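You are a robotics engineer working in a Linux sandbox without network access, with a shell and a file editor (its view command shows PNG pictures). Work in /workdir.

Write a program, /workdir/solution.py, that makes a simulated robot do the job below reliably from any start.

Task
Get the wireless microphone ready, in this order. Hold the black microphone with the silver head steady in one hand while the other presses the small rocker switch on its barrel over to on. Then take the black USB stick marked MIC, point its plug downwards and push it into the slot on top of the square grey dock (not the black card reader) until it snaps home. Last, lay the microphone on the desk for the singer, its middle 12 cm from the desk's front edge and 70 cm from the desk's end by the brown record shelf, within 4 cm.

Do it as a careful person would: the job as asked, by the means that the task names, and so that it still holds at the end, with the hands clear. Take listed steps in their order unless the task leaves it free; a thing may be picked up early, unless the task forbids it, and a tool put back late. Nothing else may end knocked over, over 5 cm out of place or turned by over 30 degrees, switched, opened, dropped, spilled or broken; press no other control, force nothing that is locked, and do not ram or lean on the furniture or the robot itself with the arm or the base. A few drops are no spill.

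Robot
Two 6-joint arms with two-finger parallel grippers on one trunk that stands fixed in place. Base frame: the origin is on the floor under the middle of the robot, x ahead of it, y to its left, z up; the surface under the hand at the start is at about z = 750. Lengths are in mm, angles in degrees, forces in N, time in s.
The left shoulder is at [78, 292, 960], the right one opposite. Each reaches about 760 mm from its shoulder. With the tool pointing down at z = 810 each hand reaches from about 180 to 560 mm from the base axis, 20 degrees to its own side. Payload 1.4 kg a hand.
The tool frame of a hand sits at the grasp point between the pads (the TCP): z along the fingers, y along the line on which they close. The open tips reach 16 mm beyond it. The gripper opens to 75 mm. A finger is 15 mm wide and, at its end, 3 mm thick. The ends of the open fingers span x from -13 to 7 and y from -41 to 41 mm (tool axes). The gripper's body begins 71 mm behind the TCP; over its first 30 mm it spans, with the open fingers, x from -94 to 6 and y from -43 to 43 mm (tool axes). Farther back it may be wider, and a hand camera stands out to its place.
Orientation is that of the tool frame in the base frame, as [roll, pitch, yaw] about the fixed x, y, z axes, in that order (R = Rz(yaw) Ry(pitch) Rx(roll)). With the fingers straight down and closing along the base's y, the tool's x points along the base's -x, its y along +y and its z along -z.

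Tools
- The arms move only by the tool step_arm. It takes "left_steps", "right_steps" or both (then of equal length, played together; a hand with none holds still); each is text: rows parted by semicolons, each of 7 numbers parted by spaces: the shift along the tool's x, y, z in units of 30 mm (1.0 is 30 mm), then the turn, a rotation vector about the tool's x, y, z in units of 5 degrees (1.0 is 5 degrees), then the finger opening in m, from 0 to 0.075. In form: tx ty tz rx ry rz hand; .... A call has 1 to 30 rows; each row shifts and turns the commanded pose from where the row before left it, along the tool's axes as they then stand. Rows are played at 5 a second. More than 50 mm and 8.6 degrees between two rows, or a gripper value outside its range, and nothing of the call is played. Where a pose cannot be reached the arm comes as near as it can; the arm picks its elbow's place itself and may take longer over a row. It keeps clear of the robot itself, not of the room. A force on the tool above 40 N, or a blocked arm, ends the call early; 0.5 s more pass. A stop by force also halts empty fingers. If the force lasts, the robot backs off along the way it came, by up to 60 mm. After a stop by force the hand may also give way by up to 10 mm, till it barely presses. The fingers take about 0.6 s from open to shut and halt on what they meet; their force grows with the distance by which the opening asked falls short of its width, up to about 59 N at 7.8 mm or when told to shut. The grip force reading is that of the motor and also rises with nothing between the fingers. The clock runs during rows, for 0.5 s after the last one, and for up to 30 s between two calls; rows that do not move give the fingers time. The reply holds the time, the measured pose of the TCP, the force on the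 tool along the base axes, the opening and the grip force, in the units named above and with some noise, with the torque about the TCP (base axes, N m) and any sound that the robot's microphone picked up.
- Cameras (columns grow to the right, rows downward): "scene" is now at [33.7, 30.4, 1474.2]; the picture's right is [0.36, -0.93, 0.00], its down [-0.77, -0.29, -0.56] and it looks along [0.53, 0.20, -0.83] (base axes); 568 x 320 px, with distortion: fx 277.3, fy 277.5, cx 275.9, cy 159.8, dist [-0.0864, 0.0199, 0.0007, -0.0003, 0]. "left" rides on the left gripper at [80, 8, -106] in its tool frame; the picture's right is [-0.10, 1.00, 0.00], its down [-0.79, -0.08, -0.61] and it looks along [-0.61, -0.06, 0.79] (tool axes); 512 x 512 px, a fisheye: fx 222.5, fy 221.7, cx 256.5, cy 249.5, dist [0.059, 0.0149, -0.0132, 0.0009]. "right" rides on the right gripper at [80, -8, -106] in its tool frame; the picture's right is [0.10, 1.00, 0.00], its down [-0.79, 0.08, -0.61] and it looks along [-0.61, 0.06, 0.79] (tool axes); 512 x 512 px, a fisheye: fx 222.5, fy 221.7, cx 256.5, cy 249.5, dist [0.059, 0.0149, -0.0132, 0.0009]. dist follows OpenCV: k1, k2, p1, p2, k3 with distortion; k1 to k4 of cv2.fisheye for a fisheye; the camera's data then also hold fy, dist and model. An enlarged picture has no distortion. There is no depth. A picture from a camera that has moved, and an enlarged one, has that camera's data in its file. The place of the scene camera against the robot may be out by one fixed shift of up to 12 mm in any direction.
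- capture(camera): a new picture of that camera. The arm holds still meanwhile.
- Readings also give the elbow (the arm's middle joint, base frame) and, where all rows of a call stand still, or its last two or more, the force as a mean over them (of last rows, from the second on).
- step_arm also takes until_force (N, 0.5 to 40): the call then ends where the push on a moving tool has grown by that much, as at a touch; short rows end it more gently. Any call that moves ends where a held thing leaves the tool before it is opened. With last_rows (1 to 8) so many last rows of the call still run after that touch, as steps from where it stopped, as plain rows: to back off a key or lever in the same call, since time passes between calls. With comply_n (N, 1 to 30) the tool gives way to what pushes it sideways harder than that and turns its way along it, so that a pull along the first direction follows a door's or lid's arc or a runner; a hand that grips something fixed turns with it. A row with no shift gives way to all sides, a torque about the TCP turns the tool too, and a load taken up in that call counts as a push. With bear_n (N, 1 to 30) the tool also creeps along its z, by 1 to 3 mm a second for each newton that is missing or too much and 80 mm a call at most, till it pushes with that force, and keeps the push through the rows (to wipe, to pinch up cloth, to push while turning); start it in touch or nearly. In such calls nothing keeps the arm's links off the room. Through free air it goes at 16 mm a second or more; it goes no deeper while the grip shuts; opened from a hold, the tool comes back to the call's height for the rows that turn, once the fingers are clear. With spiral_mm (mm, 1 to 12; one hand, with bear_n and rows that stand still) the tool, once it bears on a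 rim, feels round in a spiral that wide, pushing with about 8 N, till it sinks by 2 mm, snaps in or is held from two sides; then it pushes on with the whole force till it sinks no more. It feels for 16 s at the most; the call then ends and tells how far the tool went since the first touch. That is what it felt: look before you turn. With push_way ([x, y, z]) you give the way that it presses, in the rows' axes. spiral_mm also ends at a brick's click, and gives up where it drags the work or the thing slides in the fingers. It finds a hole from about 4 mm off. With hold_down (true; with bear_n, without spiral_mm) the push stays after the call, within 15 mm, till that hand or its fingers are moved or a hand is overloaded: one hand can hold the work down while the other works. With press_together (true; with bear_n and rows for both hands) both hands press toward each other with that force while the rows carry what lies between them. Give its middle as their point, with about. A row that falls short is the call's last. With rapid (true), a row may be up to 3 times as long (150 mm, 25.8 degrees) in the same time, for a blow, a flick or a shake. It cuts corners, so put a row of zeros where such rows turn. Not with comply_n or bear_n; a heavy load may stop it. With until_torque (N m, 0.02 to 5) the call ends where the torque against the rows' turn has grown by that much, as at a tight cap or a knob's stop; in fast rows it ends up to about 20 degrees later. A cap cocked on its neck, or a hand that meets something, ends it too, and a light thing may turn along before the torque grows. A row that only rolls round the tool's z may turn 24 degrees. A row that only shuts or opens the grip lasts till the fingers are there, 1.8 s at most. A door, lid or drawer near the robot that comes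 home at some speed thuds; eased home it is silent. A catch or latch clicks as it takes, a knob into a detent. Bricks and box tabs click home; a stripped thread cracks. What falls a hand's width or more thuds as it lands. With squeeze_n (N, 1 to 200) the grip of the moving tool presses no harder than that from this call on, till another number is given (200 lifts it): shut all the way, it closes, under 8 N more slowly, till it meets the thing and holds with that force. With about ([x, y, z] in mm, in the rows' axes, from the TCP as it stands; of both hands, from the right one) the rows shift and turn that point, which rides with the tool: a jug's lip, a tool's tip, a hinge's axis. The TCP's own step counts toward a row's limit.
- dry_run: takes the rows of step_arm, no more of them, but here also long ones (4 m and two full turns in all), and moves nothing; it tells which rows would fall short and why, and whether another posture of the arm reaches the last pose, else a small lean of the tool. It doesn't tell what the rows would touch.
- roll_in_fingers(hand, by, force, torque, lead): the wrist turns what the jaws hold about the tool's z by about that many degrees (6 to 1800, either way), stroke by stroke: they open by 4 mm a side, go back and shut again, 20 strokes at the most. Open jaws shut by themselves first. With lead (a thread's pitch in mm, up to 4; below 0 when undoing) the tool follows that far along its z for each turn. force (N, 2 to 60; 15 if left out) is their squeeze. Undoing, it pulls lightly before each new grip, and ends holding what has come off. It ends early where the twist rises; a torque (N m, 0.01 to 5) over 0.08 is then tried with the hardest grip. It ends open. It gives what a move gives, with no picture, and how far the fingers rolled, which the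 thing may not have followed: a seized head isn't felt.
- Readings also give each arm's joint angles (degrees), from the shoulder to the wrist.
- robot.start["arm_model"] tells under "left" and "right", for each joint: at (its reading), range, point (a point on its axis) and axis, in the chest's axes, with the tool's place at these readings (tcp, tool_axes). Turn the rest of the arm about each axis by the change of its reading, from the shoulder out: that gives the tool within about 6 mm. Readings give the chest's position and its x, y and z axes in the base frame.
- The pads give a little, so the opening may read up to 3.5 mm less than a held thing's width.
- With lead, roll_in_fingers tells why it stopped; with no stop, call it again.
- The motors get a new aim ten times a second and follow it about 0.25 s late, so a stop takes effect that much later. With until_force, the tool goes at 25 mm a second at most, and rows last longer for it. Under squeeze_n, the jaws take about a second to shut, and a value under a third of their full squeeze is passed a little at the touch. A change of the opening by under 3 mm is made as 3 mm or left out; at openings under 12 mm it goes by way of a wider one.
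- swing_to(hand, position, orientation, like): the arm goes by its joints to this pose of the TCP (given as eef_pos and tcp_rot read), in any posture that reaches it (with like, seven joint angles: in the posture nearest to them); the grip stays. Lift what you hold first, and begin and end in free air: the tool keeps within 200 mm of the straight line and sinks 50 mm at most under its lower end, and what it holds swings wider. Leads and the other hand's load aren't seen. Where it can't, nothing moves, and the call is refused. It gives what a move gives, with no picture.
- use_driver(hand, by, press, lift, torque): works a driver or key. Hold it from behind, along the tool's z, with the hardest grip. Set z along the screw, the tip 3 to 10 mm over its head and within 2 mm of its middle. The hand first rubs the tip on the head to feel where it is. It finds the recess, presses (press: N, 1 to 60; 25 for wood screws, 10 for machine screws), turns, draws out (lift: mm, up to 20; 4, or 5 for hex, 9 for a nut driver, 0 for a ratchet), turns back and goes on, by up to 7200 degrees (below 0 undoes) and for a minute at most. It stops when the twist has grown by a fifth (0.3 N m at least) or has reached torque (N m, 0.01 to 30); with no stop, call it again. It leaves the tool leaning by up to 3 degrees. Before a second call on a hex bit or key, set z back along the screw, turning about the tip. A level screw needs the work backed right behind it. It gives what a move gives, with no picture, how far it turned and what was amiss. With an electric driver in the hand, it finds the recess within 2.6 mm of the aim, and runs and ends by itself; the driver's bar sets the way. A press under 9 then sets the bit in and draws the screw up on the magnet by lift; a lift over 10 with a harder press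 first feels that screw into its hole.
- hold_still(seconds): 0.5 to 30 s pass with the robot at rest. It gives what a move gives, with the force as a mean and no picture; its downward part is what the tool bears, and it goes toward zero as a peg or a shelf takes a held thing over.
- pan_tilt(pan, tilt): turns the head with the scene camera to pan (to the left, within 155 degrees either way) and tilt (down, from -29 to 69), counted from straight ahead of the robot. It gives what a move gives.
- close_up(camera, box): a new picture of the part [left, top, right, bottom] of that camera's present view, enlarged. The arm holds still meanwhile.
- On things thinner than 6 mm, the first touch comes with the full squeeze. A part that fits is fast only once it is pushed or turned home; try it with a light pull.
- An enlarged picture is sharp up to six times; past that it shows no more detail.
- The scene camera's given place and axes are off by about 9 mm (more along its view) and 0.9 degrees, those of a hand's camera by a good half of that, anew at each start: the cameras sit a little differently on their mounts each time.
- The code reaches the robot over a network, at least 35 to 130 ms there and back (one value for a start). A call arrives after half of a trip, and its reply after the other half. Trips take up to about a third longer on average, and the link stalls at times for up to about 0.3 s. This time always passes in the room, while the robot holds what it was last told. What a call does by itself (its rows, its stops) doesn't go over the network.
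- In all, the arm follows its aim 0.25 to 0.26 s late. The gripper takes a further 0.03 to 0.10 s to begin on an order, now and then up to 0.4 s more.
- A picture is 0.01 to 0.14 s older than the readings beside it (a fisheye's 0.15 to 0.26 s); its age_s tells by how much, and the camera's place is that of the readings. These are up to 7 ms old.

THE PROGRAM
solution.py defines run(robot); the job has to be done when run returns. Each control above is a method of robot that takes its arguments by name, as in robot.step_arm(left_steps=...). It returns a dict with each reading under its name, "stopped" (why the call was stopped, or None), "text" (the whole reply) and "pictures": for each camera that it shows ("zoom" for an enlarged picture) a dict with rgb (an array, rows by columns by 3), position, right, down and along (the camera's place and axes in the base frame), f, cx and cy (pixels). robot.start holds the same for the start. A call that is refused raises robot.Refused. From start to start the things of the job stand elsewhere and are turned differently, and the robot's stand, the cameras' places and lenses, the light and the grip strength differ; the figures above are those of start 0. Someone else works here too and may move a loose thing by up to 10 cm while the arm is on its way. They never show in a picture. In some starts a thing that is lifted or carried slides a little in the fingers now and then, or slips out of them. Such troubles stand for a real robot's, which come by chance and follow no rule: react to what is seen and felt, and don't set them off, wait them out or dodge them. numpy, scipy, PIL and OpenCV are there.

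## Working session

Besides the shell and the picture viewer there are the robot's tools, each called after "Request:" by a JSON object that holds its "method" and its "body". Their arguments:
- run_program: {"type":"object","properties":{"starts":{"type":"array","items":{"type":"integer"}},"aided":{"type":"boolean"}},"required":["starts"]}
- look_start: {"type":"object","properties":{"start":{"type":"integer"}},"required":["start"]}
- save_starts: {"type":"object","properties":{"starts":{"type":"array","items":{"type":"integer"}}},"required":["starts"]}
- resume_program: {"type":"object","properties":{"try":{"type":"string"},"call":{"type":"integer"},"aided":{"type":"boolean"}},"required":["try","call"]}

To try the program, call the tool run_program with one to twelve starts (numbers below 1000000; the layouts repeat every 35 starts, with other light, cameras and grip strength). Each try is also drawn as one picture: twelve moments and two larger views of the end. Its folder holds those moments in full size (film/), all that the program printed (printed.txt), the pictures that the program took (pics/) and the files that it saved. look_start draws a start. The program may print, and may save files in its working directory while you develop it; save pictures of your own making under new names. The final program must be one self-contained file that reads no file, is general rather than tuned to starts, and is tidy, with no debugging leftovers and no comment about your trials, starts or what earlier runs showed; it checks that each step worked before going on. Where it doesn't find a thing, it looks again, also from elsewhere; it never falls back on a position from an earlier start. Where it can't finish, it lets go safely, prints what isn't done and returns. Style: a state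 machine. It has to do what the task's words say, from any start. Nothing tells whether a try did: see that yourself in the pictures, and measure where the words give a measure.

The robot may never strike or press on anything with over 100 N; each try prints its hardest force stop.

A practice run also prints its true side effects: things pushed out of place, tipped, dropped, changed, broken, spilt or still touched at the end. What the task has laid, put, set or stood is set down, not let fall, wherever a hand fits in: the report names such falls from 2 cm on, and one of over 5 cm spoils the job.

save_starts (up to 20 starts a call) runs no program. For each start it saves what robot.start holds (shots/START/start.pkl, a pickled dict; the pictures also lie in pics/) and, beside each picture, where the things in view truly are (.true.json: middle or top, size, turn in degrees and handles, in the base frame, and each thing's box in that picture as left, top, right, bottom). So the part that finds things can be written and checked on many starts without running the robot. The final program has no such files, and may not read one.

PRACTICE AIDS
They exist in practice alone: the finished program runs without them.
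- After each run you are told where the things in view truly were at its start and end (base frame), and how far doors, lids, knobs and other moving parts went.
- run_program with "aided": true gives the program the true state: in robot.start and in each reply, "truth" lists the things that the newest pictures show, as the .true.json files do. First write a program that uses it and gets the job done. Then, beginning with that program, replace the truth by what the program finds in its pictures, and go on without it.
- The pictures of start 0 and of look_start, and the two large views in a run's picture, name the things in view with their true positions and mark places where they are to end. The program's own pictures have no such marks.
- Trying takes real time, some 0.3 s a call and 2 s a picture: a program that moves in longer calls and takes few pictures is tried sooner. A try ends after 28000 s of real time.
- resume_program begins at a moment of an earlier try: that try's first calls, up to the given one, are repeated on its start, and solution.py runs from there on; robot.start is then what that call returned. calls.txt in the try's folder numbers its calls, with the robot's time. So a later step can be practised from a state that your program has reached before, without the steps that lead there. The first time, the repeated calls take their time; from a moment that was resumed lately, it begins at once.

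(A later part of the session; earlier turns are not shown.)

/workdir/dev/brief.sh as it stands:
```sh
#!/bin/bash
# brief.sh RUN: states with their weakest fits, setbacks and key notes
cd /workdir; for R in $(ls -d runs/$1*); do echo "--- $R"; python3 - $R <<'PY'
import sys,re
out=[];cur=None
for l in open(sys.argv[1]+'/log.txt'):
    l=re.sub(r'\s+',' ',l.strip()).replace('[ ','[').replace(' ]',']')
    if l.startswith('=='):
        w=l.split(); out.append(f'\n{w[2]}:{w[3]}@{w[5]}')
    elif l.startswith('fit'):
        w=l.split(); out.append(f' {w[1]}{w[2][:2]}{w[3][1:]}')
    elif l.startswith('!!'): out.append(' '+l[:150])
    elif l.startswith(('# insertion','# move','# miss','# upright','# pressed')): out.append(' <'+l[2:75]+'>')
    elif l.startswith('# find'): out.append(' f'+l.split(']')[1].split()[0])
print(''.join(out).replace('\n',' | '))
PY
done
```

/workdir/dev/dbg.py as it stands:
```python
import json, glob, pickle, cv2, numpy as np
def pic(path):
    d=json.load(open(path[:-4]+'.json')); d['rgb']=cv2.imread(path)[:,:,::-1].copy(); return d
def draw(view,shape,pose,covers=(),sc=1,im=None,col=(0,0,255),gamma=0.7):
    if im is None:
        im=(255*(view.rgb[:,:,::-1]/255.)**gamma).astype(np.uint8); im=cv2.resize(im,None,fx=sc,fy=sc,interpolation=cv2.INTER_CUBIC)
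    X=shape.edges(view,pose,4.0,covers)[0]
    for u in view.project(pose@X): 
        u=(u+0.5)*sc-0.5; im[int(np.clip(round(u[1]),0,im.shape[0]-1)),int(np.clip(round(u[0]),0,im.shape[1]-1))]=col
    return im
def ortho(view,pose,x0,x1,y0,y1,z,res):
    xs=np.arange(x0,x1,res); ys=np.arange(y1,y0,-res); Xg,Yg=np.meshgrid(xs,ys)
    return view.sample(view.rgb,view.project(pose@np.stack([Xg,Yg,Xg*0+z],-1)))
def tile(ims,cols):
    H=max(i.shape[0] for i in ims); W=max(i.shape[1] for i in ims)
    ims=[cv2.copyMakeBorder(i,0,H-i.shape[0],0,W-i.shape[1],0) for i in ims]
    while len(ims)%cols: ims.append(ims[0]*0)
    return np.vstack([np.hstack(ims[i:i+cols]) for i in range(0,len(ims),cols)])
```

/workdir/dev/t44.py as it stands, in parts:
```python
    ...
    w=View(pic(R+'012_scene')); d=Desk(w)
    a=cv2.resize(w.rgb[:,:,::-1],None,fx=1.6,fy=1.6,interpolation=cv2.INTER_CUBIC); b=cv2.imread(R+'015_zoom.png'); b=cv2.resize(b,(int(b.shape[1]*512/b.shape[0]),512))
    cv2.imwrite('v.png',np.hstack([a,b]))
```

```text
truly, at the start (base frame, mm): wireless microphone middle [487.0, 66.0, 772.0], turned -135.0 degrees; usb dock middle [545.0, -115.0, 764.0], turned -157.0 degrees; microphone receiver middle [375.0, -49.0, 754.0], turned -135.0 degrees; usb stick middle [510.0, -275.0, 754.0], turned -65.0 degrees; pitch wheel middle [347.0, -438.0, 790.0], turned to -0.0 degrees (shut -40.0, open 40.0); modulation wheel middle [326.0, -460.0, 790.0], turned to -0.0 degrees (shut 0.0, open 80.0); volume slider middle [303.0, -482.0, 813.0], slid to 22.0 (shut 0.0, open 44.0); card reader middle [587.0, -21.0, 763.0], turned -135.0 degrees
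truly, at the end (base frame, mm): wireless microphone middle [336.0, -116.0, 772.0], turned -135.0 degrees; microphone switch middle [330.0, -93.0, 787.0], turned to 10.0 degrees (shut -10.0, open 10.0); usb dock middle [543.0, -113.0, 764.0], turned -157.0 degrees; volume slider middle [303.0, -482.0, 813.0], slid to 22.0 (shut 0.0, open 44.0); first octave e key middle [251.0, -550.0, 799.0], turned to -0.0 degrees (shut 0.0, open 3.0); first octave d key middle [270.0, -532.0, 799.0], turned to -0.0 degrees (shut 0.0, open 3.0); first octave f key middle [236.0, -563.0, 799.0], turned to -0.0 degrees (shut 0.0, open 3.0); first octave c key middle [287.0, -513.0, 799.0], turned to -0.0 degrees (shut 0.0, open 3.0); first octave d sharp key middle [282.0, -564.0, 804.0], turned to -0.0 degrees (shut 0.0, open 3.0); first octave c sharp key middle [302.0, -544.0, 804.0], turned to -0.0 degrees (shut 0.0, open 3.0); first octave g key middle [220.0, -583.0, 799.0], turned to -0.0 degrees (shut 0.0, open 3.0); first octave f sharp key middle [253.0, -595.0, 804.0], turned to -0.0 degrees (shut 0.0, open 3.0); first octave g sharp key middle [234.0, -615.0, 804.0], turned to -0.0 degrees (shut 0.0, open 3.0); first octave a key middle [202.0, -601.0, 799.0], turned to -0.0 degrees (shut 0.0, open 3.0); midi keyboard power switch middle [347.0, -525.0, 808.0], turned to 10.0 degrees (shut -10.0, open 10.0); first octave a sharp key middle [215.0, -634.0, 804.0], turned to -0.0 degrees (shut 0.0, open 3.0)
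truly, parts that move: pitch wheel turns from -40 (shut) to 40 (open) degrees: -0 at the start, -0 to -0 on the way, -0 at the end; modulation wheel turns from 0 (shut) to 80 (open) degrees: -0 at the start, -0 to -0 on the way, -0 at the end; volume slider slides from 0 (shut) to 44 (open) mm: 22 at the start, 22 to 22 on the way, 22 at the end; first octave e key turns from 0 (shut) to 3 (open) degrees: -0 at the start, -0 to -0 on the way, -0 at the end; first octave d key turns from 0 (shut) to 3 (open) degrees: -0 at the start, -0 to -0 on the way, -0 at the end; first octave f key turns from 0 (shut) to 3 (open) degrees: -0 at the start, -0 to -0 on the way, -0 at the end; first octave c key turns from 0 (shut) to 3 (open) degrees: -0 at the start, -0 to -0 on the way, -0 at the end; first octave d sharp key turns from 0 (shut) to 3 (open) degrees: -0 at the start, -0 to -0 on the way, -0 at the end
done: switch the microphone on
done: plug the MIC stick into the dock
done: lay the microphone at the singer's place

start 183: the program ran to its end; ended at 476 s after 311 calls; force stops 0; side effects: none; picture: runs/096_start183/film.png
truly, at the start (base frame, mm): wireless microphone middle [557.0, 66.0, 772.0], turned -135.0 degrees; usb dock middle [612.0, -121.0, 767.0], turned 176.0 degrees; desk front top [173.0, -385.0, 750.0], turned -135.0 degrees; microphone receiver middle [445.0, -49.0, 754.0], turned -135.0 degrees; pitch wheel middle [417.0, -438.0, 790.0], turned to -0.0 degrees (shut -40.0, open 40.0); volume slider middle [374.0, -482.0, 813.0], slid to 22.0 (shut 0.0, open 44.0); modulation wheel middle [396.0, -460.0, 790.0], turned to -0.0 degrees (shut 0.0, open 80.0)
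truly, at the end (base frame, mm): wireless microphone middle [394.0, -116.0, 772.0], turned -134.0 degrees; microphone switch middle [388.0, -93.0, 787.0], turned to 10.0 degrees (shut -10.0, open 10.0); usb dock middle [611.0, -122.0, 767.0], turned 169.0 degrees; desk front top [173.0, -385.0, 750.0], turned -135.0 degrees; first octave f key middle [307.0, -563.0, 799.0], turned to -0.0 degrees (shut 0.0, open 3.0); first octave g key middle [291.0, -583.0, 799.0], turned to -0.0 degrees (shut 0.0, open 3.0); first octave e key middle [322.0, -550.0, 799.0], turned to -0.0 degrees (shut 0.0, open 3.0); first octave a key middle [273.0, -601.0, 799.0], turned to -0.0 degrees (shut 0.0, open 3.0); first octave d key middle [341.0, -532.0, 799.0], turned to -0.0 degrees (shut 0.0, open 3.0); first octave b key middle [254.0, -619.0, 799.0], turned to -0.0 degrees (shut 0.0, open 3.0); volume slider middle [374.0, -482.0, 813.0], slid to 22.0 (shut 0.0, open 44.0); first octave f sharp key middle [324.0, -595.0, 804.0], turned to -0.0 degrees (shut 0.0, open 3.0); first octave c key middle [358.0, -513.0, 799.0], turned to -0.0 degrees (shut 0.0, open 3.0); first octave g sharp key middle [305.0, -615.0, 804.0], turned to -0.0 degrees (shut 0.0, open 3.0); first octave d sharp key middle [353.0, -564.0, 804.0], turned to -0.0 degrees (shut 0.0, open 3.0); second octave c key middle [242.0, -634.0, 799.0], turned to -0.0 degrees (shut 0.0, open 3.0)
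truly, parts that move: pitch wheel turns from -40 (shut) to 40 (open) degrees: -0 at the start, -0 to -0 on the way, -0 at the end; volume slider slides from 0 (shut) to 44 (open) mm: 22 at the start, 22 to 22 on the way, 22 at the end; modulation wheel turns from 0 (shut) to 80 (open) degrees: -0 at the start, -0 to -0 on the way, -0 at the end; first octave f key turns from 0 (shut) to 3 (open) degrees: -0 at the start, -0 to -0 on the way, -0 at the end; first octave g key turns from 0 (shut) to 3 (open) degrees: -0 at the start, -0 to -0 on the way, -0 at the end; first octave e key turns from 0 (shut) to 3 (open) degrees: -0 at the start, -0 to -0 on the way, -0 at the end; first octave a key turns from 0 (shut) to 3 (open) degrees: -0 at the start, -0 to -0 on the way, -0 at the end; first octave d key turns from 0 (shut) to 3 (open) degrees: -0 at the start, -0 to -0 on the way, -0 at the end
enter_slot: the right arm cannot reach that far
done: switch the microphone on
done: plug the MIC stick into the dock
done: lay the microphone at the singer's place

start 184: the program ran to its end; ended at 494 s after 292 calls; force stops 0; side effects: none; picture: runs/096_start184/film.png
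truly, at the start (base frame, mm): wireless microphone middle [487.0, 66.0, 772.0], turned -135.0 degrees; usb dock middle [551.0, -107.0, 767.0], turned 165.0 degrees; microphone receiver middle [375.0, -49.0, 754.0], turned -135.0 degrees; usb stick middle [510.0, -275.0, 754.0], turned -65.0 degrees; pitch wheel middle [347.0, -438.0, 790.0], turned to -0.0 degrees (shut -40.0, open 40.0); card reader middle [587.0, -21.0, 763.0], turned -134.0 degrees; modulation wheel middle [326.0, -460.0, 790.0], turned to -0.0 degrees (shut 0.0, open 80.0); volume slider middle [303.0, -482.0, 813.0], slid to 22.0 (shut 0.0, open 44.0)
truly, at the end (base frame, mm): wireless microphone middle [349.0, -107.0, 772.0], turned -153.0 degrees; microphone switch middle [355.0, -80.0, 773.0], turned to 10.0 degrees (shut -10.0, open 10.0); usb dock middle [549.0, -108.0, 766.0], turned 163.0 degrees; volume slider middle [303.0, -482.0, 813.0], slid to 22.0 (shut 0.0, open 44.0); first octave e key middle [251.0, -550.0, 799.0], turned to -0.0 degrees (shut 0.0, open 3.0); first octave d key middle [270.0, -532.0, 799.0], turned to -0.0 degrees (shut 0.0, open 3.0); first octave f key middle [236.0, -563.0, 799.0], turned to -0.0 degrees (shut 0.0, open 3.0); first octave c key middle [287.0, -513.0, 799.0], turned to -0.0 degrees (shut 0.0, open 3.0); first octave d sharp key middle [282.0, -564.0, 804.0], turned to -0.0 degrees (shut 0.0, open 3.0); first octave c sharp key middle [302.0, -544.0, 804.0], turned to -0.0 degrees (shut 0.0, open 3.0); first octave g key middle [220.0, -583.0, 799.0], turned to -0.0 degrees (shut 0.0, open 3.0); first octave f sharp key middle [253.0, -595.0, 804.0], turned to -0.0 degrees (shut 0.0, open 3.0); first octave g sharp key middle [234.0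, -615.0, 804.0], turned to -0.0 degrees (shut 0.0, open 3.0); first octave a key middle [202.0, -601.0, 799.0], turned to -0.0 degrees (shut 0.0, open 3.0); midi keyboard power switch middle [347.0, -525.0, 808.0], turned to 10.0 degrees (shut -10.0, open 10.0); first octave a sharp key middle [215.0, -634.0, 804.0], turned to -0.0 degrees (shut 0.0, open 3.0)
truly, parts that move: pitch wheel turns from -40 (shut) to 40 (open) degrees: -0 at the start, -0 to -0 on the way, -0 at the end; modulation wheel turns from 0 (shut) to 80 (open) degrees: -0 at the start, -0 to -0 on the way, -0 at the end; volume slider slides from 0 (shut) to 44 (open) mm: 22 at the start, 22 to 22 on the way, 22 at the end; first octave e key turns from 0 (shut) to 3 (open) degrees: -0 at the start, -0 to -0 on the way, -0 at the end; first octave d key turns from 0 (shut) to 3 (open) degrees: -0 at the start, -0 to -0 on the way, -0 at the end; first octave f key turns from 0 (shut) to 3 (open) degrees: -0 at the start, -0 to -0 on the way, -0 at the end; first octave c key turns from 0 (shut) to 3 (open) degrees: -0 at the start, -0 to -0 on the way, -0 at the end; first octave d sharp key turns from 0 (shut) to 3 (open) degrees: -0 at the start, -0 to -0 on the way, -0 at the end
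hand_over: the hands do not see each other
done: switch the microphone on
done: plug the MIC stick into the dock
done: lay the microphone at the singer's place

start 185: the program ran to its end; ended at 260 s after 117 calls; force stops 0; side effects: none; picture: runs/096_start185/film.png
truly, at the start (base frame, mm): wireless microphone middle [522.0, 101.0, 772.0], turned -135.0 degrees; usb dock middle [549.0, -119.0, 764.0], turned -49.0 degrees; microphone receiver middle [410.0, -14.0, 754.0], turned -135.0 degrees; pitch wheel middle [382.0, -403.0, 790.0], turned to -0.0 degrees (shut -40.0, open 40.0); modulation wheel middle [361.0, -425.0, 790.0], turned to -0.0 degrees (shut 0.0, open 80.0); volume slider middle [338.0, -447.0, 813.0], slid to 22.0 (shut 0.0, open 44.0); usb stick middle [545.0, -240.0, 754.0], turned -65.0 degrees
truly, at the end (base frame, mm): wireless microphone middle [547.0, 85.0, 772.0], turned -3.0 degrees; microphone switch middle [536.0, 106.0, 787.0], turned to -10.0 degrees (shut -10.0, open 10.0); usb dock middle [549.0, -119.0, 764.0], turned -49.0 degrees; first octave g key middle [255.0, -547.0, 799.0], turned to -0.0 degrees (shut 0.0, open 3.0); first octave f key middle [272.0, -528.0, 799.0], turned to -0.0 degrees (shut 0.0, open 3.0); first octave a key middle [237.0, -566.0, 799.0], turned to -0.0 degrees (shut 0.0, open 3.0); first octave f sharp key middle [289.0, -559.0, 804.0], turned to -0.0 degrees (shut 0.0, open 3.0); first octave g sharp key middle [270.0, -579.0, 804.0], turned to -0.0 degrees (shut 0.0, open 3.0); first octave e key middle [286.0, -515.0, 799.0], turned to -0.0 degrees (shut 0.0, open 3.0); first octave b key middle [219.0, -584.0, 799.0], turned to -0.0 degrees (shut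 0.0, open 3.0); first octave a sharp key middle [251.0, -599.0, 804.0], turned to -0.0 degrees (shut 0.0, open 3.0); first octave d sharp key middle [318.0, -529.0, 804.0], turned to -0.0 degrees (shut 0.0, open 3.0); first octave d key middle [305.0, -497.0, 799.0], turned to -0.0 degrees (shut 0.0, open 3.0); second octave c key middle [206.0, -598.0, 799.0], turned to -0.0 degrees (shut 0.0, open 3.0); second octave c sharp key middle [222.0, -629.0, 804.0], turned to -0.0 degrees (shut 0.0, open 3.0); first octave c sharp key middle [338.0, -508.0, 804.0], turned to -0.0 degrees (shut 0.0, open 3.0)
truly, parts that move: pitch wheel turns from -40 (shut) to 40 (open) degrees: -0 at the start, -0 to -0 on the way, -0 at the end; modulation wheel turns from 0 (shut) to 80 (open) degrees: -0 at the start, -0 to -0 on the way, -0 at the end; volume slider slides from 0 (shut) to 44 (open) mm: 22 at the start, 22 to 22 on the way, 22 at the end; first octave g key turns from 0 (shut) to 3 (open) degrees: -0 at the start, -0 to -0 on the way, -0 at the end; first octave f key turns from 0 (shut) to 3 (open) degrees: -0 at the start, -0 to -0 on the way, -0 at the end; first octave a key turns from 0 (shut) to 3 (open) degrees: -0 at the start, -0 to -0 on the way, -0 at the end; first octave g sharp key turns from 0 (shut) to 3 (open) degrees: -0 at the start, -0 to -0 on the way, -0 at the end; first octave f sharp key turns from 0 (shut) to 3 (open) degrees: -0 at the start, -0 to -0 on the way, -0 at the end
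take_mic: a move fell short: stopped in row 5 (left hand): the held thing left the tool; the commanded pose is now the measured one
recover: the left hand does not get where it is sent
recover: the left hand does not get where it is sent
recover: the left hand does not get where it is sent
recover: the left hand does not get where it is sent
recover: the left hand does not get where it is sent
recover: the left hand does not get where it is sent
recover: the left hand does not get where it is sent
recover: the left hand does not get where it is sent
recover: the left hand does not get where it is sent
recover: the left hand does not get where it is sent
recover: the left hand does not get where it is sent
recover: the left hand does not get where it is sent
NOT done: switch the microphone on
NOT done: plug the MIC stick into the dock
NOT done: lay the microphone at the singer's place

start 186: the program ran to its end; ended at 650 s after 449 calls; force stops 0; side effects: none; picture: runs/096_start186/film.png
truly, at the start (base frame, mm): wireless microphone middle [487.0, 137.0, 772.0], turned -135.0 degrees; microphone switch middle [481.0, 159.0, 787.0], turned to -10.0 degrees (shut -10.0, open 10.0); usb dock middle [522.0, -14.0, 780.0], turned -130.0 degrees; pitch wheel middle [347.0, -368.0, 790.0], turned to -0.0 degrees (shut -40.0, open 40.0); octave down button middle [390.0, -409.0, 807.0], slid to -0.0 (shut 0.0, open 2.0); modulation wheel middle [326.0, -389.0, 790.0], turned to -0.0 degrees (shut 0.0, open 80.0); octave up button middle [369.0, -431.0, 807.0], slid to -0.0 (shut 0.0, open 2.0); volume slider middle [303.0, -412.0, 813.0], slid to 22.0 (shut 0.0, open 44.0); midi keyboard power switch middle [347.0, -454.0, 808.0],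 turned to 10.0 degrees (shut -10.0, open 10.0); usb stick middle [526.0, -316.0, 754.0], turned -73.0 degrees; usb stick middle [510.0, -204.0, 754.0], turned -65.0 degrees; first octave c key middle [287.0, -442.0, 799.0], turned to -0.0 degrees (shut 0.0, open 3.0); usb stick middle [546.0, -270.0, 754.0], turned -35.0 degrees; first octave c sharp key middle [302.0, -473.0, 804.0], turned to -0.0 degrees (shut 0.0, open 3.0); usb stick middle [550.0, -224.0, 754.0], turned -57.0 degrees; first octave d key middle [270.0, -462.0, 799.0], turned to -0.0 degrees (shut 0.0, open 3.0)
truly, at the end (base frame, mm): wireless microphone middle [347.0, -38.0, 772.0], turned -152.0 degrees; microphone switch middle [347.0, -14.0, 786.0], turned to 10.0 degrees (shut -10.0, open 10.0); usb dock middle [506.0, -15.0, 764.0], turned -128.0 degrees; first octave f sharp key middle [253.0, -524.0, 804.0], turned to -0.0 degrees (shut 0.0, open 3.0); first octave f key middle [236.0, -493.0, 799.0], turned to -0.0 degrees (shut 0.0, open 3.0); first octave g sharp key middle [234.0, -544.0, 804.0], turned to -0.0 degrees (shut 0.0, open 3.0); first octave d sharp key middle [282.0, -494.0, 804.0], turned to -0.0 degrees (shut 0.0, open 3.0); first octave g key middle [220.0, -512.0, 799.0], turned to -0.0 degrees (shut 0.0, open 3.0); first octave e key middle [251.0, -480.0, 799.0], turned to -0.0 degrees (shut 0.0, open 3.0); first octave a key middle [202.0, -531.0, 799.0], turned to -0.0 degrees (shut 0.0, open 3.0); first octave d key middle [270.0, -462.0, 799.0], turned to -0.0 degrees (shut 0.0, open 3.0); first octave a sharp key middle [215.0, -564.0, 804.0], turned to -0.0 degrees (shut 0.0, open 3.0); first octave c sharp key middle [302.0, -473.0, 804.0], turned to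 -0.0 degrees (shut 0.0, open 3.0); first octave b key middle [183.0, -548.0, 799.0], turned to -0.0 degrees (shut 0.0, open 3.0); volume slider middle [303.0, -412.0, 813.0], slid to 22.0 (shut 0.0, open 44.0); first octave c key middle [287.0, -442.0, 799.0], turned to -0.0 degrees (shut 0.0, open 3.0)
truly, parts that move: microphone switch turns from -10 (shut) to 10 (open) degrees: -10 at the start, -10 to 10 on the way, 10 at the end; pitch wheel turns from -40 (shut) to 40 (open) degrees: -0 at the start, -0 to -0 on the way, -0 at the end; octave down button slides from 0 (shut) to 2 (open) mm: -0 at the start, -0 to -0 on the way, -0 at the end; modulation wheel turns from 0 (shut) to 80 (open) degrees: -0 at the start, -0 to -0 on the way, -0 at the end; octave up button slides from 0 (shut) to 2 (open) mm: -0 at the start, -0 to -0 on the way, -0 at the end; volume slider slides from 0 (shut) to 44 (open) mm: 22 at the start, 22 to 22 on the way, 22 at the end; midi keyboard power switch turns from -10 (shut) to 10 (open) degrees: 10 at the start, 10 to 10 on the way, 10 at the end; first octave c key turns from 0 (shut) to 3 (open) degrees: -0 at the start, -0 to -0 on the way, -0 at the end
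done: switch the microphone on
done: plug the MIC stick into the dock
done: lay the microphone at the singer's place

start 187: the program ran to its end; ended at 330 s after 205 calls; force stops 0; side effects: none; picture: runs/096_start187/film.png
truly, at the start (base frame, mm): wireless microphone middle [487.0, 137.0, 772.0], turned -135.0 degrees; microphone switch middle [481.0, 159.0, 787.0], turned to -10.0 degrees (shut -10.0, open 10.0); usb dock middle [545.0, -43.0, 764.0], turned -39.0 degrees; pitch wheel middle [347.0, -368.0, 790.0], turned to -0.0 degrees (shut -40.0, open 40.0); octave down button middle [390.0, -409.0, 807.0], slid to -0.0 (shut 0.0, open 2.0); modulation wheel middle [326.0, -389.0, 790.0], turned to -0.0 degrees (shut 0.0, open 80.0); octave up button middle [369.0, -431.0, 807.0], slid to -0.0 (shut 0.0, open 2.0); volume slider middle [303.0, -412.0, 813.0], slid to 22.0 (shut 0.0, open 44.0); midi keyboard power switch middle [347.0, -454.0, 808.0], turned to 10.0 degrees (shut -10.0, open 10.0); usb stick middle [526.0, -316.0, 754.0], turned -73.0 degrees; first octave c key middle [287.0, -442.0, 799.0], turned to -0.0 degrees (shut 0.0, open 3.0); usb stick middle [510.0, -204.0, 754.0], turned -65.0 degrees; usb stick middle [546.0, -270.0, 754.0], turned -35.0 degrees; first octave c sharp key middle [302.0, -473.0, 804.0], turned to -0.0 degrees (shut 0.0, open 3.0); usb stick middle [550.0, -224.0, 754.0], turned -57.0 degrees; first octave d key middle [270.0, -462.0, 799.0], turned to -0.0 degrees (shut 0.0, open 3.0)
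truly, at the end (base frame, mm): wireless microphone middle [323.0, -57.0, 772.0], turned -135.0 degrees; microphone switch middle [318.0, -35.0, 787.0], turned to 10.0 degrees (shut -10.0, open 10.0); usb dock middle [542.0, -41.0, 764.0], turned -41.0 degrees; first octave f sharp key middle [253.0, -524.0, 804.0], turned to -0.0 degrees (shut 0.0, open 3.0); first octave g sharp key middle [234.0, -544.0, 804.0], turned to -0.0 degrees (shut 0.0, open 3.0); first octave g key middle [220.0, -512.0, 799.0], turned to -0.0 degrees (shut 0.0, open 3.0); first octave a sharp key middle [215.0, -564.0, 804.0], turned to -0.0 degrees (shut 0.0, open 3.0); first octave f key middle [236.0, -493.0, 799.0], turned to -0.0 degrees (shut 0.0, open 3.0); first octave a key middle [202.0, -531.0, 799.0], turned to -0.0 degrees (shut 0.0, open 3.0); first octave d sharp key middle [282.0, -494.0, 804.0], turned to -0.0 degrees (shut 0.0, open 3.0); first octave e key middle [251.0, -480.0, 799.0], turned to -0.0 degrees (shut 0.0, open 3.0); first octave b key middle [183.0, -548.0, 799.0], turned to -0.0 degrees (shut 0.0, open 3.0); first octave d key middle [270.0, -462.0, 799.0], turned to -0.0 degrees (shut 0.0, open 3.0); first octave c sharp key middle [302.0, -473.0, 804.0], turned to -0.0 degrees (shut 0.0, open 3.0); second octave c key middle [171.0, -563.0, 799.0], turned to -0.0 degrees (shut 0.0, open 3.0); second octave c sharp key middle [186.0, -594.0, 804.0], turned to -0.0 degrees (shut 0.0, open 3.0)
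truly, parts that move: microphone switch turns from -10 (shut) to 10 (open) degrees: -10 at the start, -10 to 10 on the way, 10 at the end; pitch wheel turns from -40 (shut) to 40 (open) degrees: -0 at the start, -0 to -0 on the way, -0 at the end; octave down button slides from 0 (shut) to 2 (open) mm: -0 at the start, -0 to -0 on the way, -0 at the end; modulation wheel turns from 0 (shut) to 80 (open) degrees: -0 at the start, -0 to -0 on the way, -0 at the end; octave up button slides from 0 (shut) to 2 (open) mm: -0 at the start, -0 to -0 on the way, -0 at the end; volume slider slides from 0 (shut) to 44 (open) mm: 22 at the start, 22 to 22 on the way, 22 at the end; midi keyboard power switch turns from -10 (shut) to 10 (open) degrees: 10 at the start, 10 to 10 on the way, 10 at the end; first octave c key turns from 0 (shut) to 3 (open) degrees: -0 at the start, -0 to -0 on the way, -0 at the end
done: switch the microphone on
done: plug the MIC stick into the dock
done: lay the microphone at the singer's place
```

```bash
cd /workdir
grep -n "== snap 3 " -A42 runs/096_start185/log.txt | cut -c1-250; echo; dev/brief.sh 096_start247 | cut -c1-1500; awk '/lay_back/&&!f{f=1} f&&n++<36' runs/096_start247/log.txt | cut -c1-200; grep coloured runs/096_start247/log.txt
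```

```text
28:== snap 3 take_mic call 20 t 34.5
29-# mic grips [(np.float64(22.92439674920263), 45), (np.float64(38.34063681757107), 30), (np.float64(28.37331604892054), 15), (np.float64(15.466427820871836), 0)]
30-# travel left 0 29 [161, 69]
31-21 39.1 l n20  [490.8, 148.3, 877.6] [-179.7, 48.7, 110.7] F[0.1, 0.2, 1.9] o59.9/0.0 
32-   fit 2 mic 0.96 [ 7.7 -2.9 -3.4] [1.1 0.5 1.5]
33-24 42.7 l n6  [496.2, 141.9, 829.4] [-178.6, 47.8, 113.0] F[-1.6, 1.5, 1.2] o59.9/0.0 
34-   fit 3 mic 0.96 [ 3.4  0.7 -1.5] [-0.1 -0.   0.1]
35-27 46.1 l n7  [501.2, 143.2, 781.9] [-178.9, 48.0, 113.1] F[-3.9, -0.4, 2.6] o59.9/0.1 
36-28 48.7 l n10  [500.6, 141.6, 762.4] [-179.3, 48.4, 112.2] F[-1.7, 0.2, 7.0] o59.9/0.1 
37-29 49.8 l n3  [500.8, 141.7, 762.9] [-179.2, 48.4, 112.3] F[-0.4, 0.6, 0.2] o59.9/0.1 
38-# touch 2.0
39-30 50.8 l n2  [501.5, 142.6, 765.1] [-178.1, 48.0, 113.2] F[-0.9, 0.2, -1.6] o59.9/0.1 
40-# touched [-10.6   4.7   1.9] [-1.  -0.5 -1.6] [ 0.  -0.  -2.6]
41-31 52.7 l n5  [502.2, 142.4, 765.3] [-178.4, 48.0, 113.0] F[-0.2, -0.3, -0.3] o32.5/59.5 
42-32 54.2 l n8  [506.6, 138.6, 797.3] [179.9, 55.3, 111.4] F[1.8, -2.5, -3.9] o7.0/59.0 ['stopped in row 5 (left hand): the held thing left the tool; the commanded pose is now the measured one']
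43-!! take_mic: a move fell short: stopped in row 5 (left hand): the held thing left the tool; the commanded pose is now the measured one
44-== snap 4 recover call 32 t 54.2
45-33 55.0 r n1 {'hand': 'left', 'position': [506.6, 138.6, 797.3], 'orientation': [179.9, 55.3, 111.4], 'like': [8.0, 39.2, 0.0, 109.0, -3.6, 44.3, -45.2]} [230.4, -500.3, 1028.7] [-179.6, 0.2, -179.7] F[-0.1, -0.9, 0.8] o66.1/0.1 
46-34 56.5 l n5  [505.5, 138.7, 808.0] [-179.7, 55.3, 111.8] F[-0.3, -0.2, -4.2] o7.0/59.1 
47-# travel left 0 3 [33, 34]
48-35 58.3 l n6  [502.3, 141.6, 810.2] [-177.8, 55.8, 113.7] F[2.1, -0.8, -4.9] o7.0/58.9 
49-36 60.4 l n8  [513.4, 134.6, 796.8] [178.7, 52.2, 109.7] F[-5.5, 1.4, 4.1] o7.0/59.1 
50-37 62.4 l n7  [514.0, 134.2, 796.0] [178.2, 51.9, 109.4] F[-0.5, 2.5, 8.0] o7.0/59.0 
51-38 65.8 l n14  [517.6, 131.6, 795.3] [177.0, 53.0, 108.1] F[-4.1, 1.4, 9.6] o7.0/59.2 
52-39 69.1 l n14  [517.6, 131.4, 794.9] [176.4, 53.0, 107.5] F[-3.7, 0.7, 9.8] o7.0/59.0 
53-!! recover: the left hand does not get where it is sent
54-== snap 5 recover call 39 t 69.1
55-40 70.9 l n6  [513.6, 133.4, 800.2] [177.3, 51.9, 108.5] F[2.4, 0.1, -3.1] o7.0/59.3 
56-# travel left 0 5 [30, 34]
57-41 72.8 l n7  [501.2, 141.7, 809.6] [-178.0, 55.5, 113.5] F[2.7, -0.6, -3.9] o7.0/58.9 
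58-42 75.0 l n8  [513.3, 134.5, 796.9] [178.6, 52.0, 109.6] F[-5.6, 0.7, 4.6] o7.0/59.0 
59-43 77.0 l n7  [513.5, 134.8, 796.2] [178.4, 51.9, 109.7] F[-1.8, 1.7, 7.3] o7.0/58.7 
60-44 80.3 l n14  [518.6, 131.4, 795.1] [176.6, 53.2, 107.8] F[-4.1, 2.2, 10.5] o7.0/58.8 
61-45 83.9 l n15  [518.5, 131.2, 794.8] [176.2, 53.3, 107.4] F[-1.9, 1.0, 9.5] o7.0/59.1 
62-!! recover: the left hand does not get where it is sent
63-== snap 6 recover call 45 t 83.9
64-46 85.6 l n6  [513.8, 133.5, 798.4] [177.7, 52.1, 109.0] F[0.8, -0.4, -2.9] o7.0/58.9 
65-# travel left 0 6 [28, 34]
66-47 87.6 l n7  [500.6, 141.1, 809.1] [-178.1, 55.7, 113.8] F[3.4, -1.0, -2.9] o7.0/59.2 
67-48 89.8 l n8  [513.5, 134.6, 796.9] [178.3, 52.2, 109.3] F[-3.5, 0.7, 4.0] o7.0/59.0 
68-49 91.7 l n7  [513.6, 134.8, 796.3] [178.4, 51.9, 109.5] F[-5.4, 1.7, 7.9] o7.0/59.3 
69-50 95.1 l n14  [518.2, 131.8, 795.4] [177.5, 53.0, 109.0] F[-5.3, 2.8, 10.7] o7.0/58.8 
70-51 98.4 l n14  [518.3, 131.5, 795.1] [176.8, 53.2, 108.3] F[-2.3, 3.5, 8.7] o7.0/59.3 

--- runs/096_start247
 | 0:clear_hands@0 | 1:survey@4 f0.87 f0.96 f0.89 | 2:gauge_cameras@13 0ot.00 1ot.99 | 3:take_mic@21 2mi.97 3mi.93 | 4:offer_mic@37 4mi.86 5mi.88 6of.98 7on.59 | 5:press_switch@45 8mi.86 9of.94 10on.49 11mi.71 12of.95 13on.54 14mi.92 15of.61 16on.94 | 6:return_mic@67 | 7:survey@80 f0.85 f0.96 f0.91 | 8:take_stick@86 <insertion 13.75 0 55 room 16.53963620631737> 17st.89 18st.84 | 9:aim_stick@100 19st.98 20do.98 21do.92 22st.97 | 10:enter_slot@111 23st.97 24do.90 25do.91 26do.91 27do.90 28do.90 | 11:straighten@128 29do.94 <upright [-0.2 -1.1 -10.5]> | 12:push_home@134 | 13:restore_dock@136 | 14:leave_stick@136 | 15:survey@140 f0.85 | 16:lay_back@147 30ot.90 31ot.70 !! lay_back: a move fell short: stopped in row 9 (right hand): the arm was blocked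; the commanded pose is now the measured one | 17:recover@168 | 18:survey@184 f0.85 | 19:lay_back@191 32ot.99 33ot.93 | 20:survey@211 f0.86 | 21:check_place@218 <miss [-166.4 -171.1 -0.]> | 22:take_mic@218 34mi.98 35mi.96 | 23:lay_mic@233 | 24:survey@242 f0.94 | 25:check_place@246 <miss [-5.7 -9.4 -0.]>
== snap 16 lay_back call 147 t 220.8
# lay back green stick [-190, -190, 10, 14, 18, 16, -158, -159, -190, -190, -190, -190]
# travel right 0 18 [173, 58]
148 228.2 r n20  [573.9, -307.5, 840.9] [179.7, 39.9, 175.4] F[0.9, 0.1, 2.0] o31.9/0.1 
   fit 30 other 0.90 [22.3 -3.7 -0.6] [ 0.1 -0.2 -0. ]
151 231.5 r n6  [593.0, -310.1, 792.9] [179.8, 39.5, 175.7] F[-5.4, 0.9, 0.7] o31.9/0.0 
   fit 31 other 0.70 [ 0.2 -2.3  0.7] [ 0.1 -0.3 -0. ]
154 234.1 r n3  [596.8, -313.0, 784.8] [179.7, 40.6, 175.6] F[1.2, 1.9, 1.8] o31.9/0.1 
155 236.6 r n10  [598.9, -312.5, 766.4] [179.9, 41.3, 176.0] F[-3.7, 0.4, 5.7] o31.9/0.1 
156 237.8 r n3  [599.1, -311.8, 767.6] [180.0, 41.3, 176.1] F[-1.0, 0.2, -0.2] o31.9/0.1 
# touch 1.8
157 238.8 r n2  [597.5, -313.0, 768.6] [180.0, 40.3, 176.0] F[-0.6, 0.3, -1.5] o31.9/0.0 
158 239.7 r n2  [597.8, -312.2, 774.7] [180.0, 40.3, 176.1] F[-0.2, 0.5, -2.1] o31.9/0.1 
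159 240.7 r n2  [596.3, -313.2, 772.3] [-180.0, 40.6, 176.0] F[5.1, 0.5, -1.9] o31.9/0.0 
160 241.7 r n2  [595.5, -312.1, 769.9] [180.0, 41.0, 176.1] F[3.8, 0.2, -1.7] o31.9/0.3 
# touched [-22.1   6.2  -1.7] [-0.2  0.5  0.1] [1.7 0.4 2.3]
161 243.5 r n5  [594.7, -316.1, 771.1] [-178.6, 41.3, 176.9] F[3.7, -0.9, -0.2] o17.8/51.2 
162 246.6 r n13  [564.4, -317.7, 773.2] [-177.7, 41.4, 177.4] F[4.0, -1.8, -1.7] o17.8/50.6 
163 248.0 r n4  [562.9, -313.5, 772.5] [-178.1, 41.3, 177.5] F[2.2, -4.2, -3.4] o17.8/50.9 
164 249.4 r n4  [559.0, -312.2, 782.1] [-178.3, 40.4, 177.8] F[1.2, -0.2, -3.1] o17.8/51.1 
165 250.6 r n3  [561.0, -312.3, 785.1] [-178.0, 40.6, 177.5] F[-0.8, -3.6, -3.0] o17.8/51.8 
# travel right -3 4 [8, 10]
166 253.5 r n12  [610.7, -371.6, 799.9] [-167.0, 42.7, -136.9] F[6.3, -9.4, -3.2] o17.9/51.5 
167 255.1 r n5  [632.7, -404.9, 819.1] [-156.5, 43.6, -132.9] F[7.5, -12.0, -0.8] o17.9/50.3 
168 258.0 r n9  [648.9, -445.5, 848.0] [-144.0, 43.2, -128.4] F[7.7, -5.5, -1.2] o17.9/51.0 ['stops so far: 1', 'stopped in row 9 (right hand): the arm was blocked; the commanded pose is now the measu
!! lay_back: a move fell short: stopped in row 9 (right hand): the arm was blocked; the commanded pose is now the measured one
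== snap 17 recover call 168 t 258.0
169 258.8 r n1 {'hand': 'right', 'position': [648.9, -445.5, 848.0], 'orientation': [-144.0, 43.2, -128.4], 'like': [-15.5, 46.8, 0.0, 85.2, -4.1, 73.6, -44.4]} [656.7, -474.5, 863.8] [-135.7, 41.3, -
170 260.4 r n5  [657.3, -473.2, 872.9] [-135.9, 42.1, -126.0] F[9.5, -8.0, -4.1] o17.9/50.9 ['stops so far: 1']
# travel right -3 3 [85, 6]
171 264.8 r n19  [565.6, -366.3, 780.2] [-169.5, 39.7, 176.7] F[-1.3, -7.9, 3.1] o17.9/50.3 ['stops so far: 1']
172 266.5 r n6  [557.2, -369.1, 781.2] [-168.2, 38.3, 176.9] F[-1.9, -9.7, 1.5] o17.9/51.2 ['stops so far: 1']
173 268.4 r n6  [563.5, -354.8, 780.1] [-172.6, 39.4, 175.3] F[-10.7, -6.0, 5.7] o17.9/50.3 ['stops so far: 1']
174 270.0 r n5  [568.3, -346.5, 780.2] [-175.1, 40.3, 175.1] F[-7.0, -7.6, 0.4] o17.9/51.0 ['stops so far: 1']
175 271.6 r n5  [570.1, -345.3, 780.2] [-175.4, 40.8, 175.1] F[-3.8, -6.4, 2.6] o17.9/51.0 ['stops so far: 1']
176 273.7 r n8  [568.5, -358.5, 779.7] [-172.3, 40.8, 175.1] F[-7.3, -7.4, 5.1] o17.9/51.6 ['stops so far: 1']
# coloured red stick [ 517. -310.  750.] 0.99 [ 528.8 -303.4  754.5] 27
# coloured green stick [ 577. -325.  750.] 0.88 [ 586.  -316.5  754.5] 36
# coloured blue stick [ 571. -373.  750.] 0.94 [ 577.3 -364.1  754.5] 47
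# coloured red stick [ 517. -310.  750.] 0.99 [ 528.8 -303.4  754.5] 27
# coloured green stick [ 577. -307.  750.] 0.87 [ 589.7 -307.6  754.5] -4
# coloured blue stick [ 586. -373.  750.] 0.95 [ 588.  -362.1  754.5] 60
# coloured red stick [ 499. -310.  750.] 0.98 [ 510.2 -301.2  754.5] 24
# coloured green stick [ 478. -328.  750.] 0.93 [ 489.  -335.   754.5] -30
# coloured blue stick [ 574. -298.  750.] 0.95 [ 582.1 -295.8  754.5] 10
# coloured red stick [ 484. -310.  750.] 0.97 [ 496.8 -301.6  754.5] 29
# coloured green stick [ 475. -331.  750.] 0.86 [ 487.3 -337.6  754.5] -23
# coloured blue stick [ 562. -382.  750.] 0.97 [ 568.  -370.   754.5] 47
```

View /workdir/runs/096_start185/film.png

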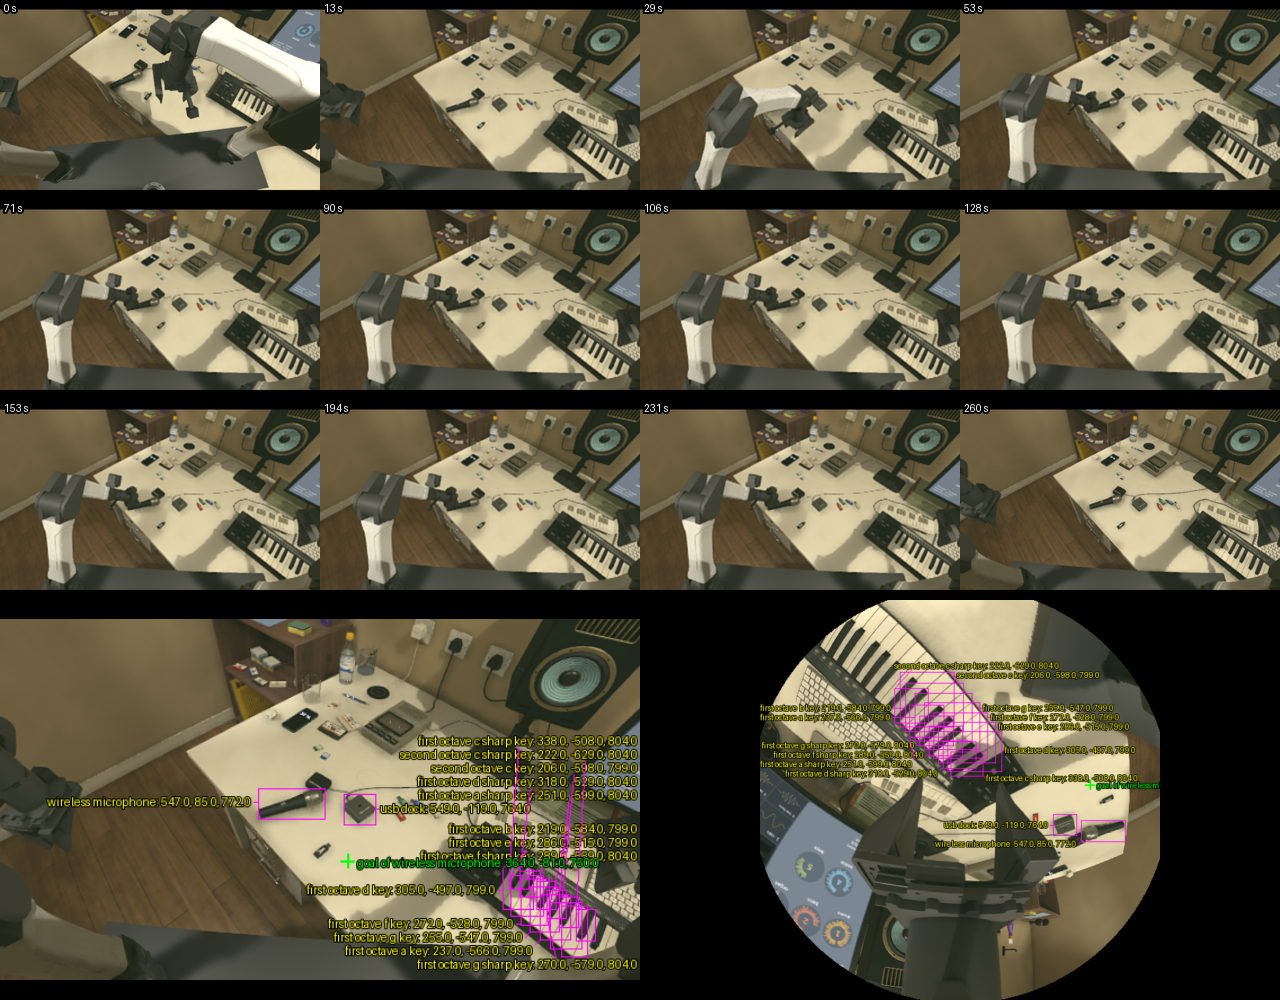

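```bash
cd /workdir; grep -h "left the tool" -A3 runs/09[3-6]*/log.txt | grep -o " o[0-9.]*/[0-9.]* .\{0,12\}" | tr '\n' ' '; ls runs/096_start247/pics/*zoom.png | sed 's/.*pics.//;s/_zoom.png//' | tr '\n' ' '; ls runs/096_start247/film; sed -n '/^176 /,/== snap 19/p' runs/096_start247/log.txt | cut -c1-130 | head -14
```

```text
 o0.0/41.2 ['stopped in  o36.0/0.1   o0.0/41.2   o0.0/44.2 ['stopped in  o66.0/0.1   o0.0/43.5   o0.0/39.3 ['stopped in  o36.0/0.0   o0.0/39.4   o0.0/43.9 ['stopped in  o35.9/0.0   o0.0/44.3   o0.0/45.9 ['stopped in  o35.9/0.1   o0.0/45.8   o0.0/42.8 ['stopped in  o36.0/0.1   o0.0/42.0   o0.0/38.6 ['stopped in  o65.9/0.0   o0.0/38.5   o0.0/40.7 ['stopped in  o65.9/0.0   o0.0/40.5   o7.0/59.0 ['stopped in  o66.1/0.1   o7.0/59.1  010 011 012 013 014 016 020 025 031 034 053 055 056 060 061 064 065 081 082 103 104 105 109 112 125 128 132 134 137 139 143 146 149 153 159 171 172 173 174 177 181 220 221 222 223 226 229 249 250 251 252 255 258 282 00_0s.png
01_18s.png
02_45s.png
03_74s.png
04_98s.png
05_130s.png
06_151s.png
07_194s.png
08_233s.png
09_293s.png
10_338s.png
11_390s.png
176 273.7 r n8  [568.5, -358.5, 779.7] [-172.3, 40.8, 175.1] F[-7.3, -7.4, 5.1] o17.9/51.6 ['stops so far: 1']
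177 276.3 r n10  [584.3, -302.9, 785.1] [176.5, 43.4, 174.6] F[-3.0, 0.2, 0.7] o17.9/51.3 ['stops so far: 1']
178 278.7 r n9  [585.9, -301.1, 780.1] [175.6, 44.1, 174.7] F[0.1, -0.3, 2.6] o17.9/51.3 ['stops so far: 1']
179 281.0 r n9  [591.6, -327.2, 782.6] [-177.9, 45.4, 176.5] F[0.9, -3.2, 1.5] o17.9/50.6 ['stops so far: 1']
180 282.9 r n5  [587.8, -325.0, 780.1] [-178.3, 44.6, 176.0] F[4.3, -1.9, -0.6] o17.9/51.1 ['stops so far: 1']
181 284.4 r n5  [583.1, -319.4, 776.4] [-179.1, 43.4, 175.8] F[3.1, -0.7, -0.8] o21.8/0.1 ['stops so far: 1']
182 286.2 r n5  [582.7, -319.8, 776.6] [-178.9, 43.3, 175.8] F[2.0, -0.6, -1.1] o39.9/0.0 ['stops so far: 1']
183 288.2 r n7  [579.7, -320.4, 841.9] [-178.7, 42.5, 175.9] F[0.2, 0.1, -3.0] o40.0/0.1 ['stops so far: 1']
# travel right 0 33 [64, 155]
184 292.9 r n20  [230.9, -497.4, 1031.6] [-179.8, 0.2, -179.9] F[1.3, 0.8, -1.5] o39.9/0.0 ['stops so far: 1']
== snap 18 survey call 184 t 292.9
185 293.9 r n1 {'pan': 3, 'tilt': 54} [230.9, -497.4, 1031.6] [-179.8, 0.2, -179.9] F[0.7, 0.6, -2.0] o39.9/0.1 ['stops so far: 1'
# find microphone [525.7  30.7 771.5] 0.85 (array([525.8,  30.9, 771.5]), -73, -1)
# roll -10.458420899233992
```

```bash
cd /workdir; python3 - <<'EOF'
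import cv2,glob,sys,numpy as np
sys.path.insert(0,'dev')
from dbg import tile
R='runs/096_start247/'
ims=[cv2.imread(R+'pics/013_zoom.png'),cv2.imread(R+'pics/173_zoom.png'),cv2.imread(R+'pics/222_zoom.png')]
ims=[cv2.resize(i,(420,236)) for i in ims]
a=tile(ims,3)
b=tile([cv2.resize(cv2.imread(R+f),(420,420)) for f in ('fit30.png','fit31.png')]+[cv2.resize(cv2.imread(R+'film/09_293s.png')[:,124:444],(420,420))],3)
cv2.imwrite('dev/v.png',np.vstack([a,b]))
EOF
```

```text
(no output)
```

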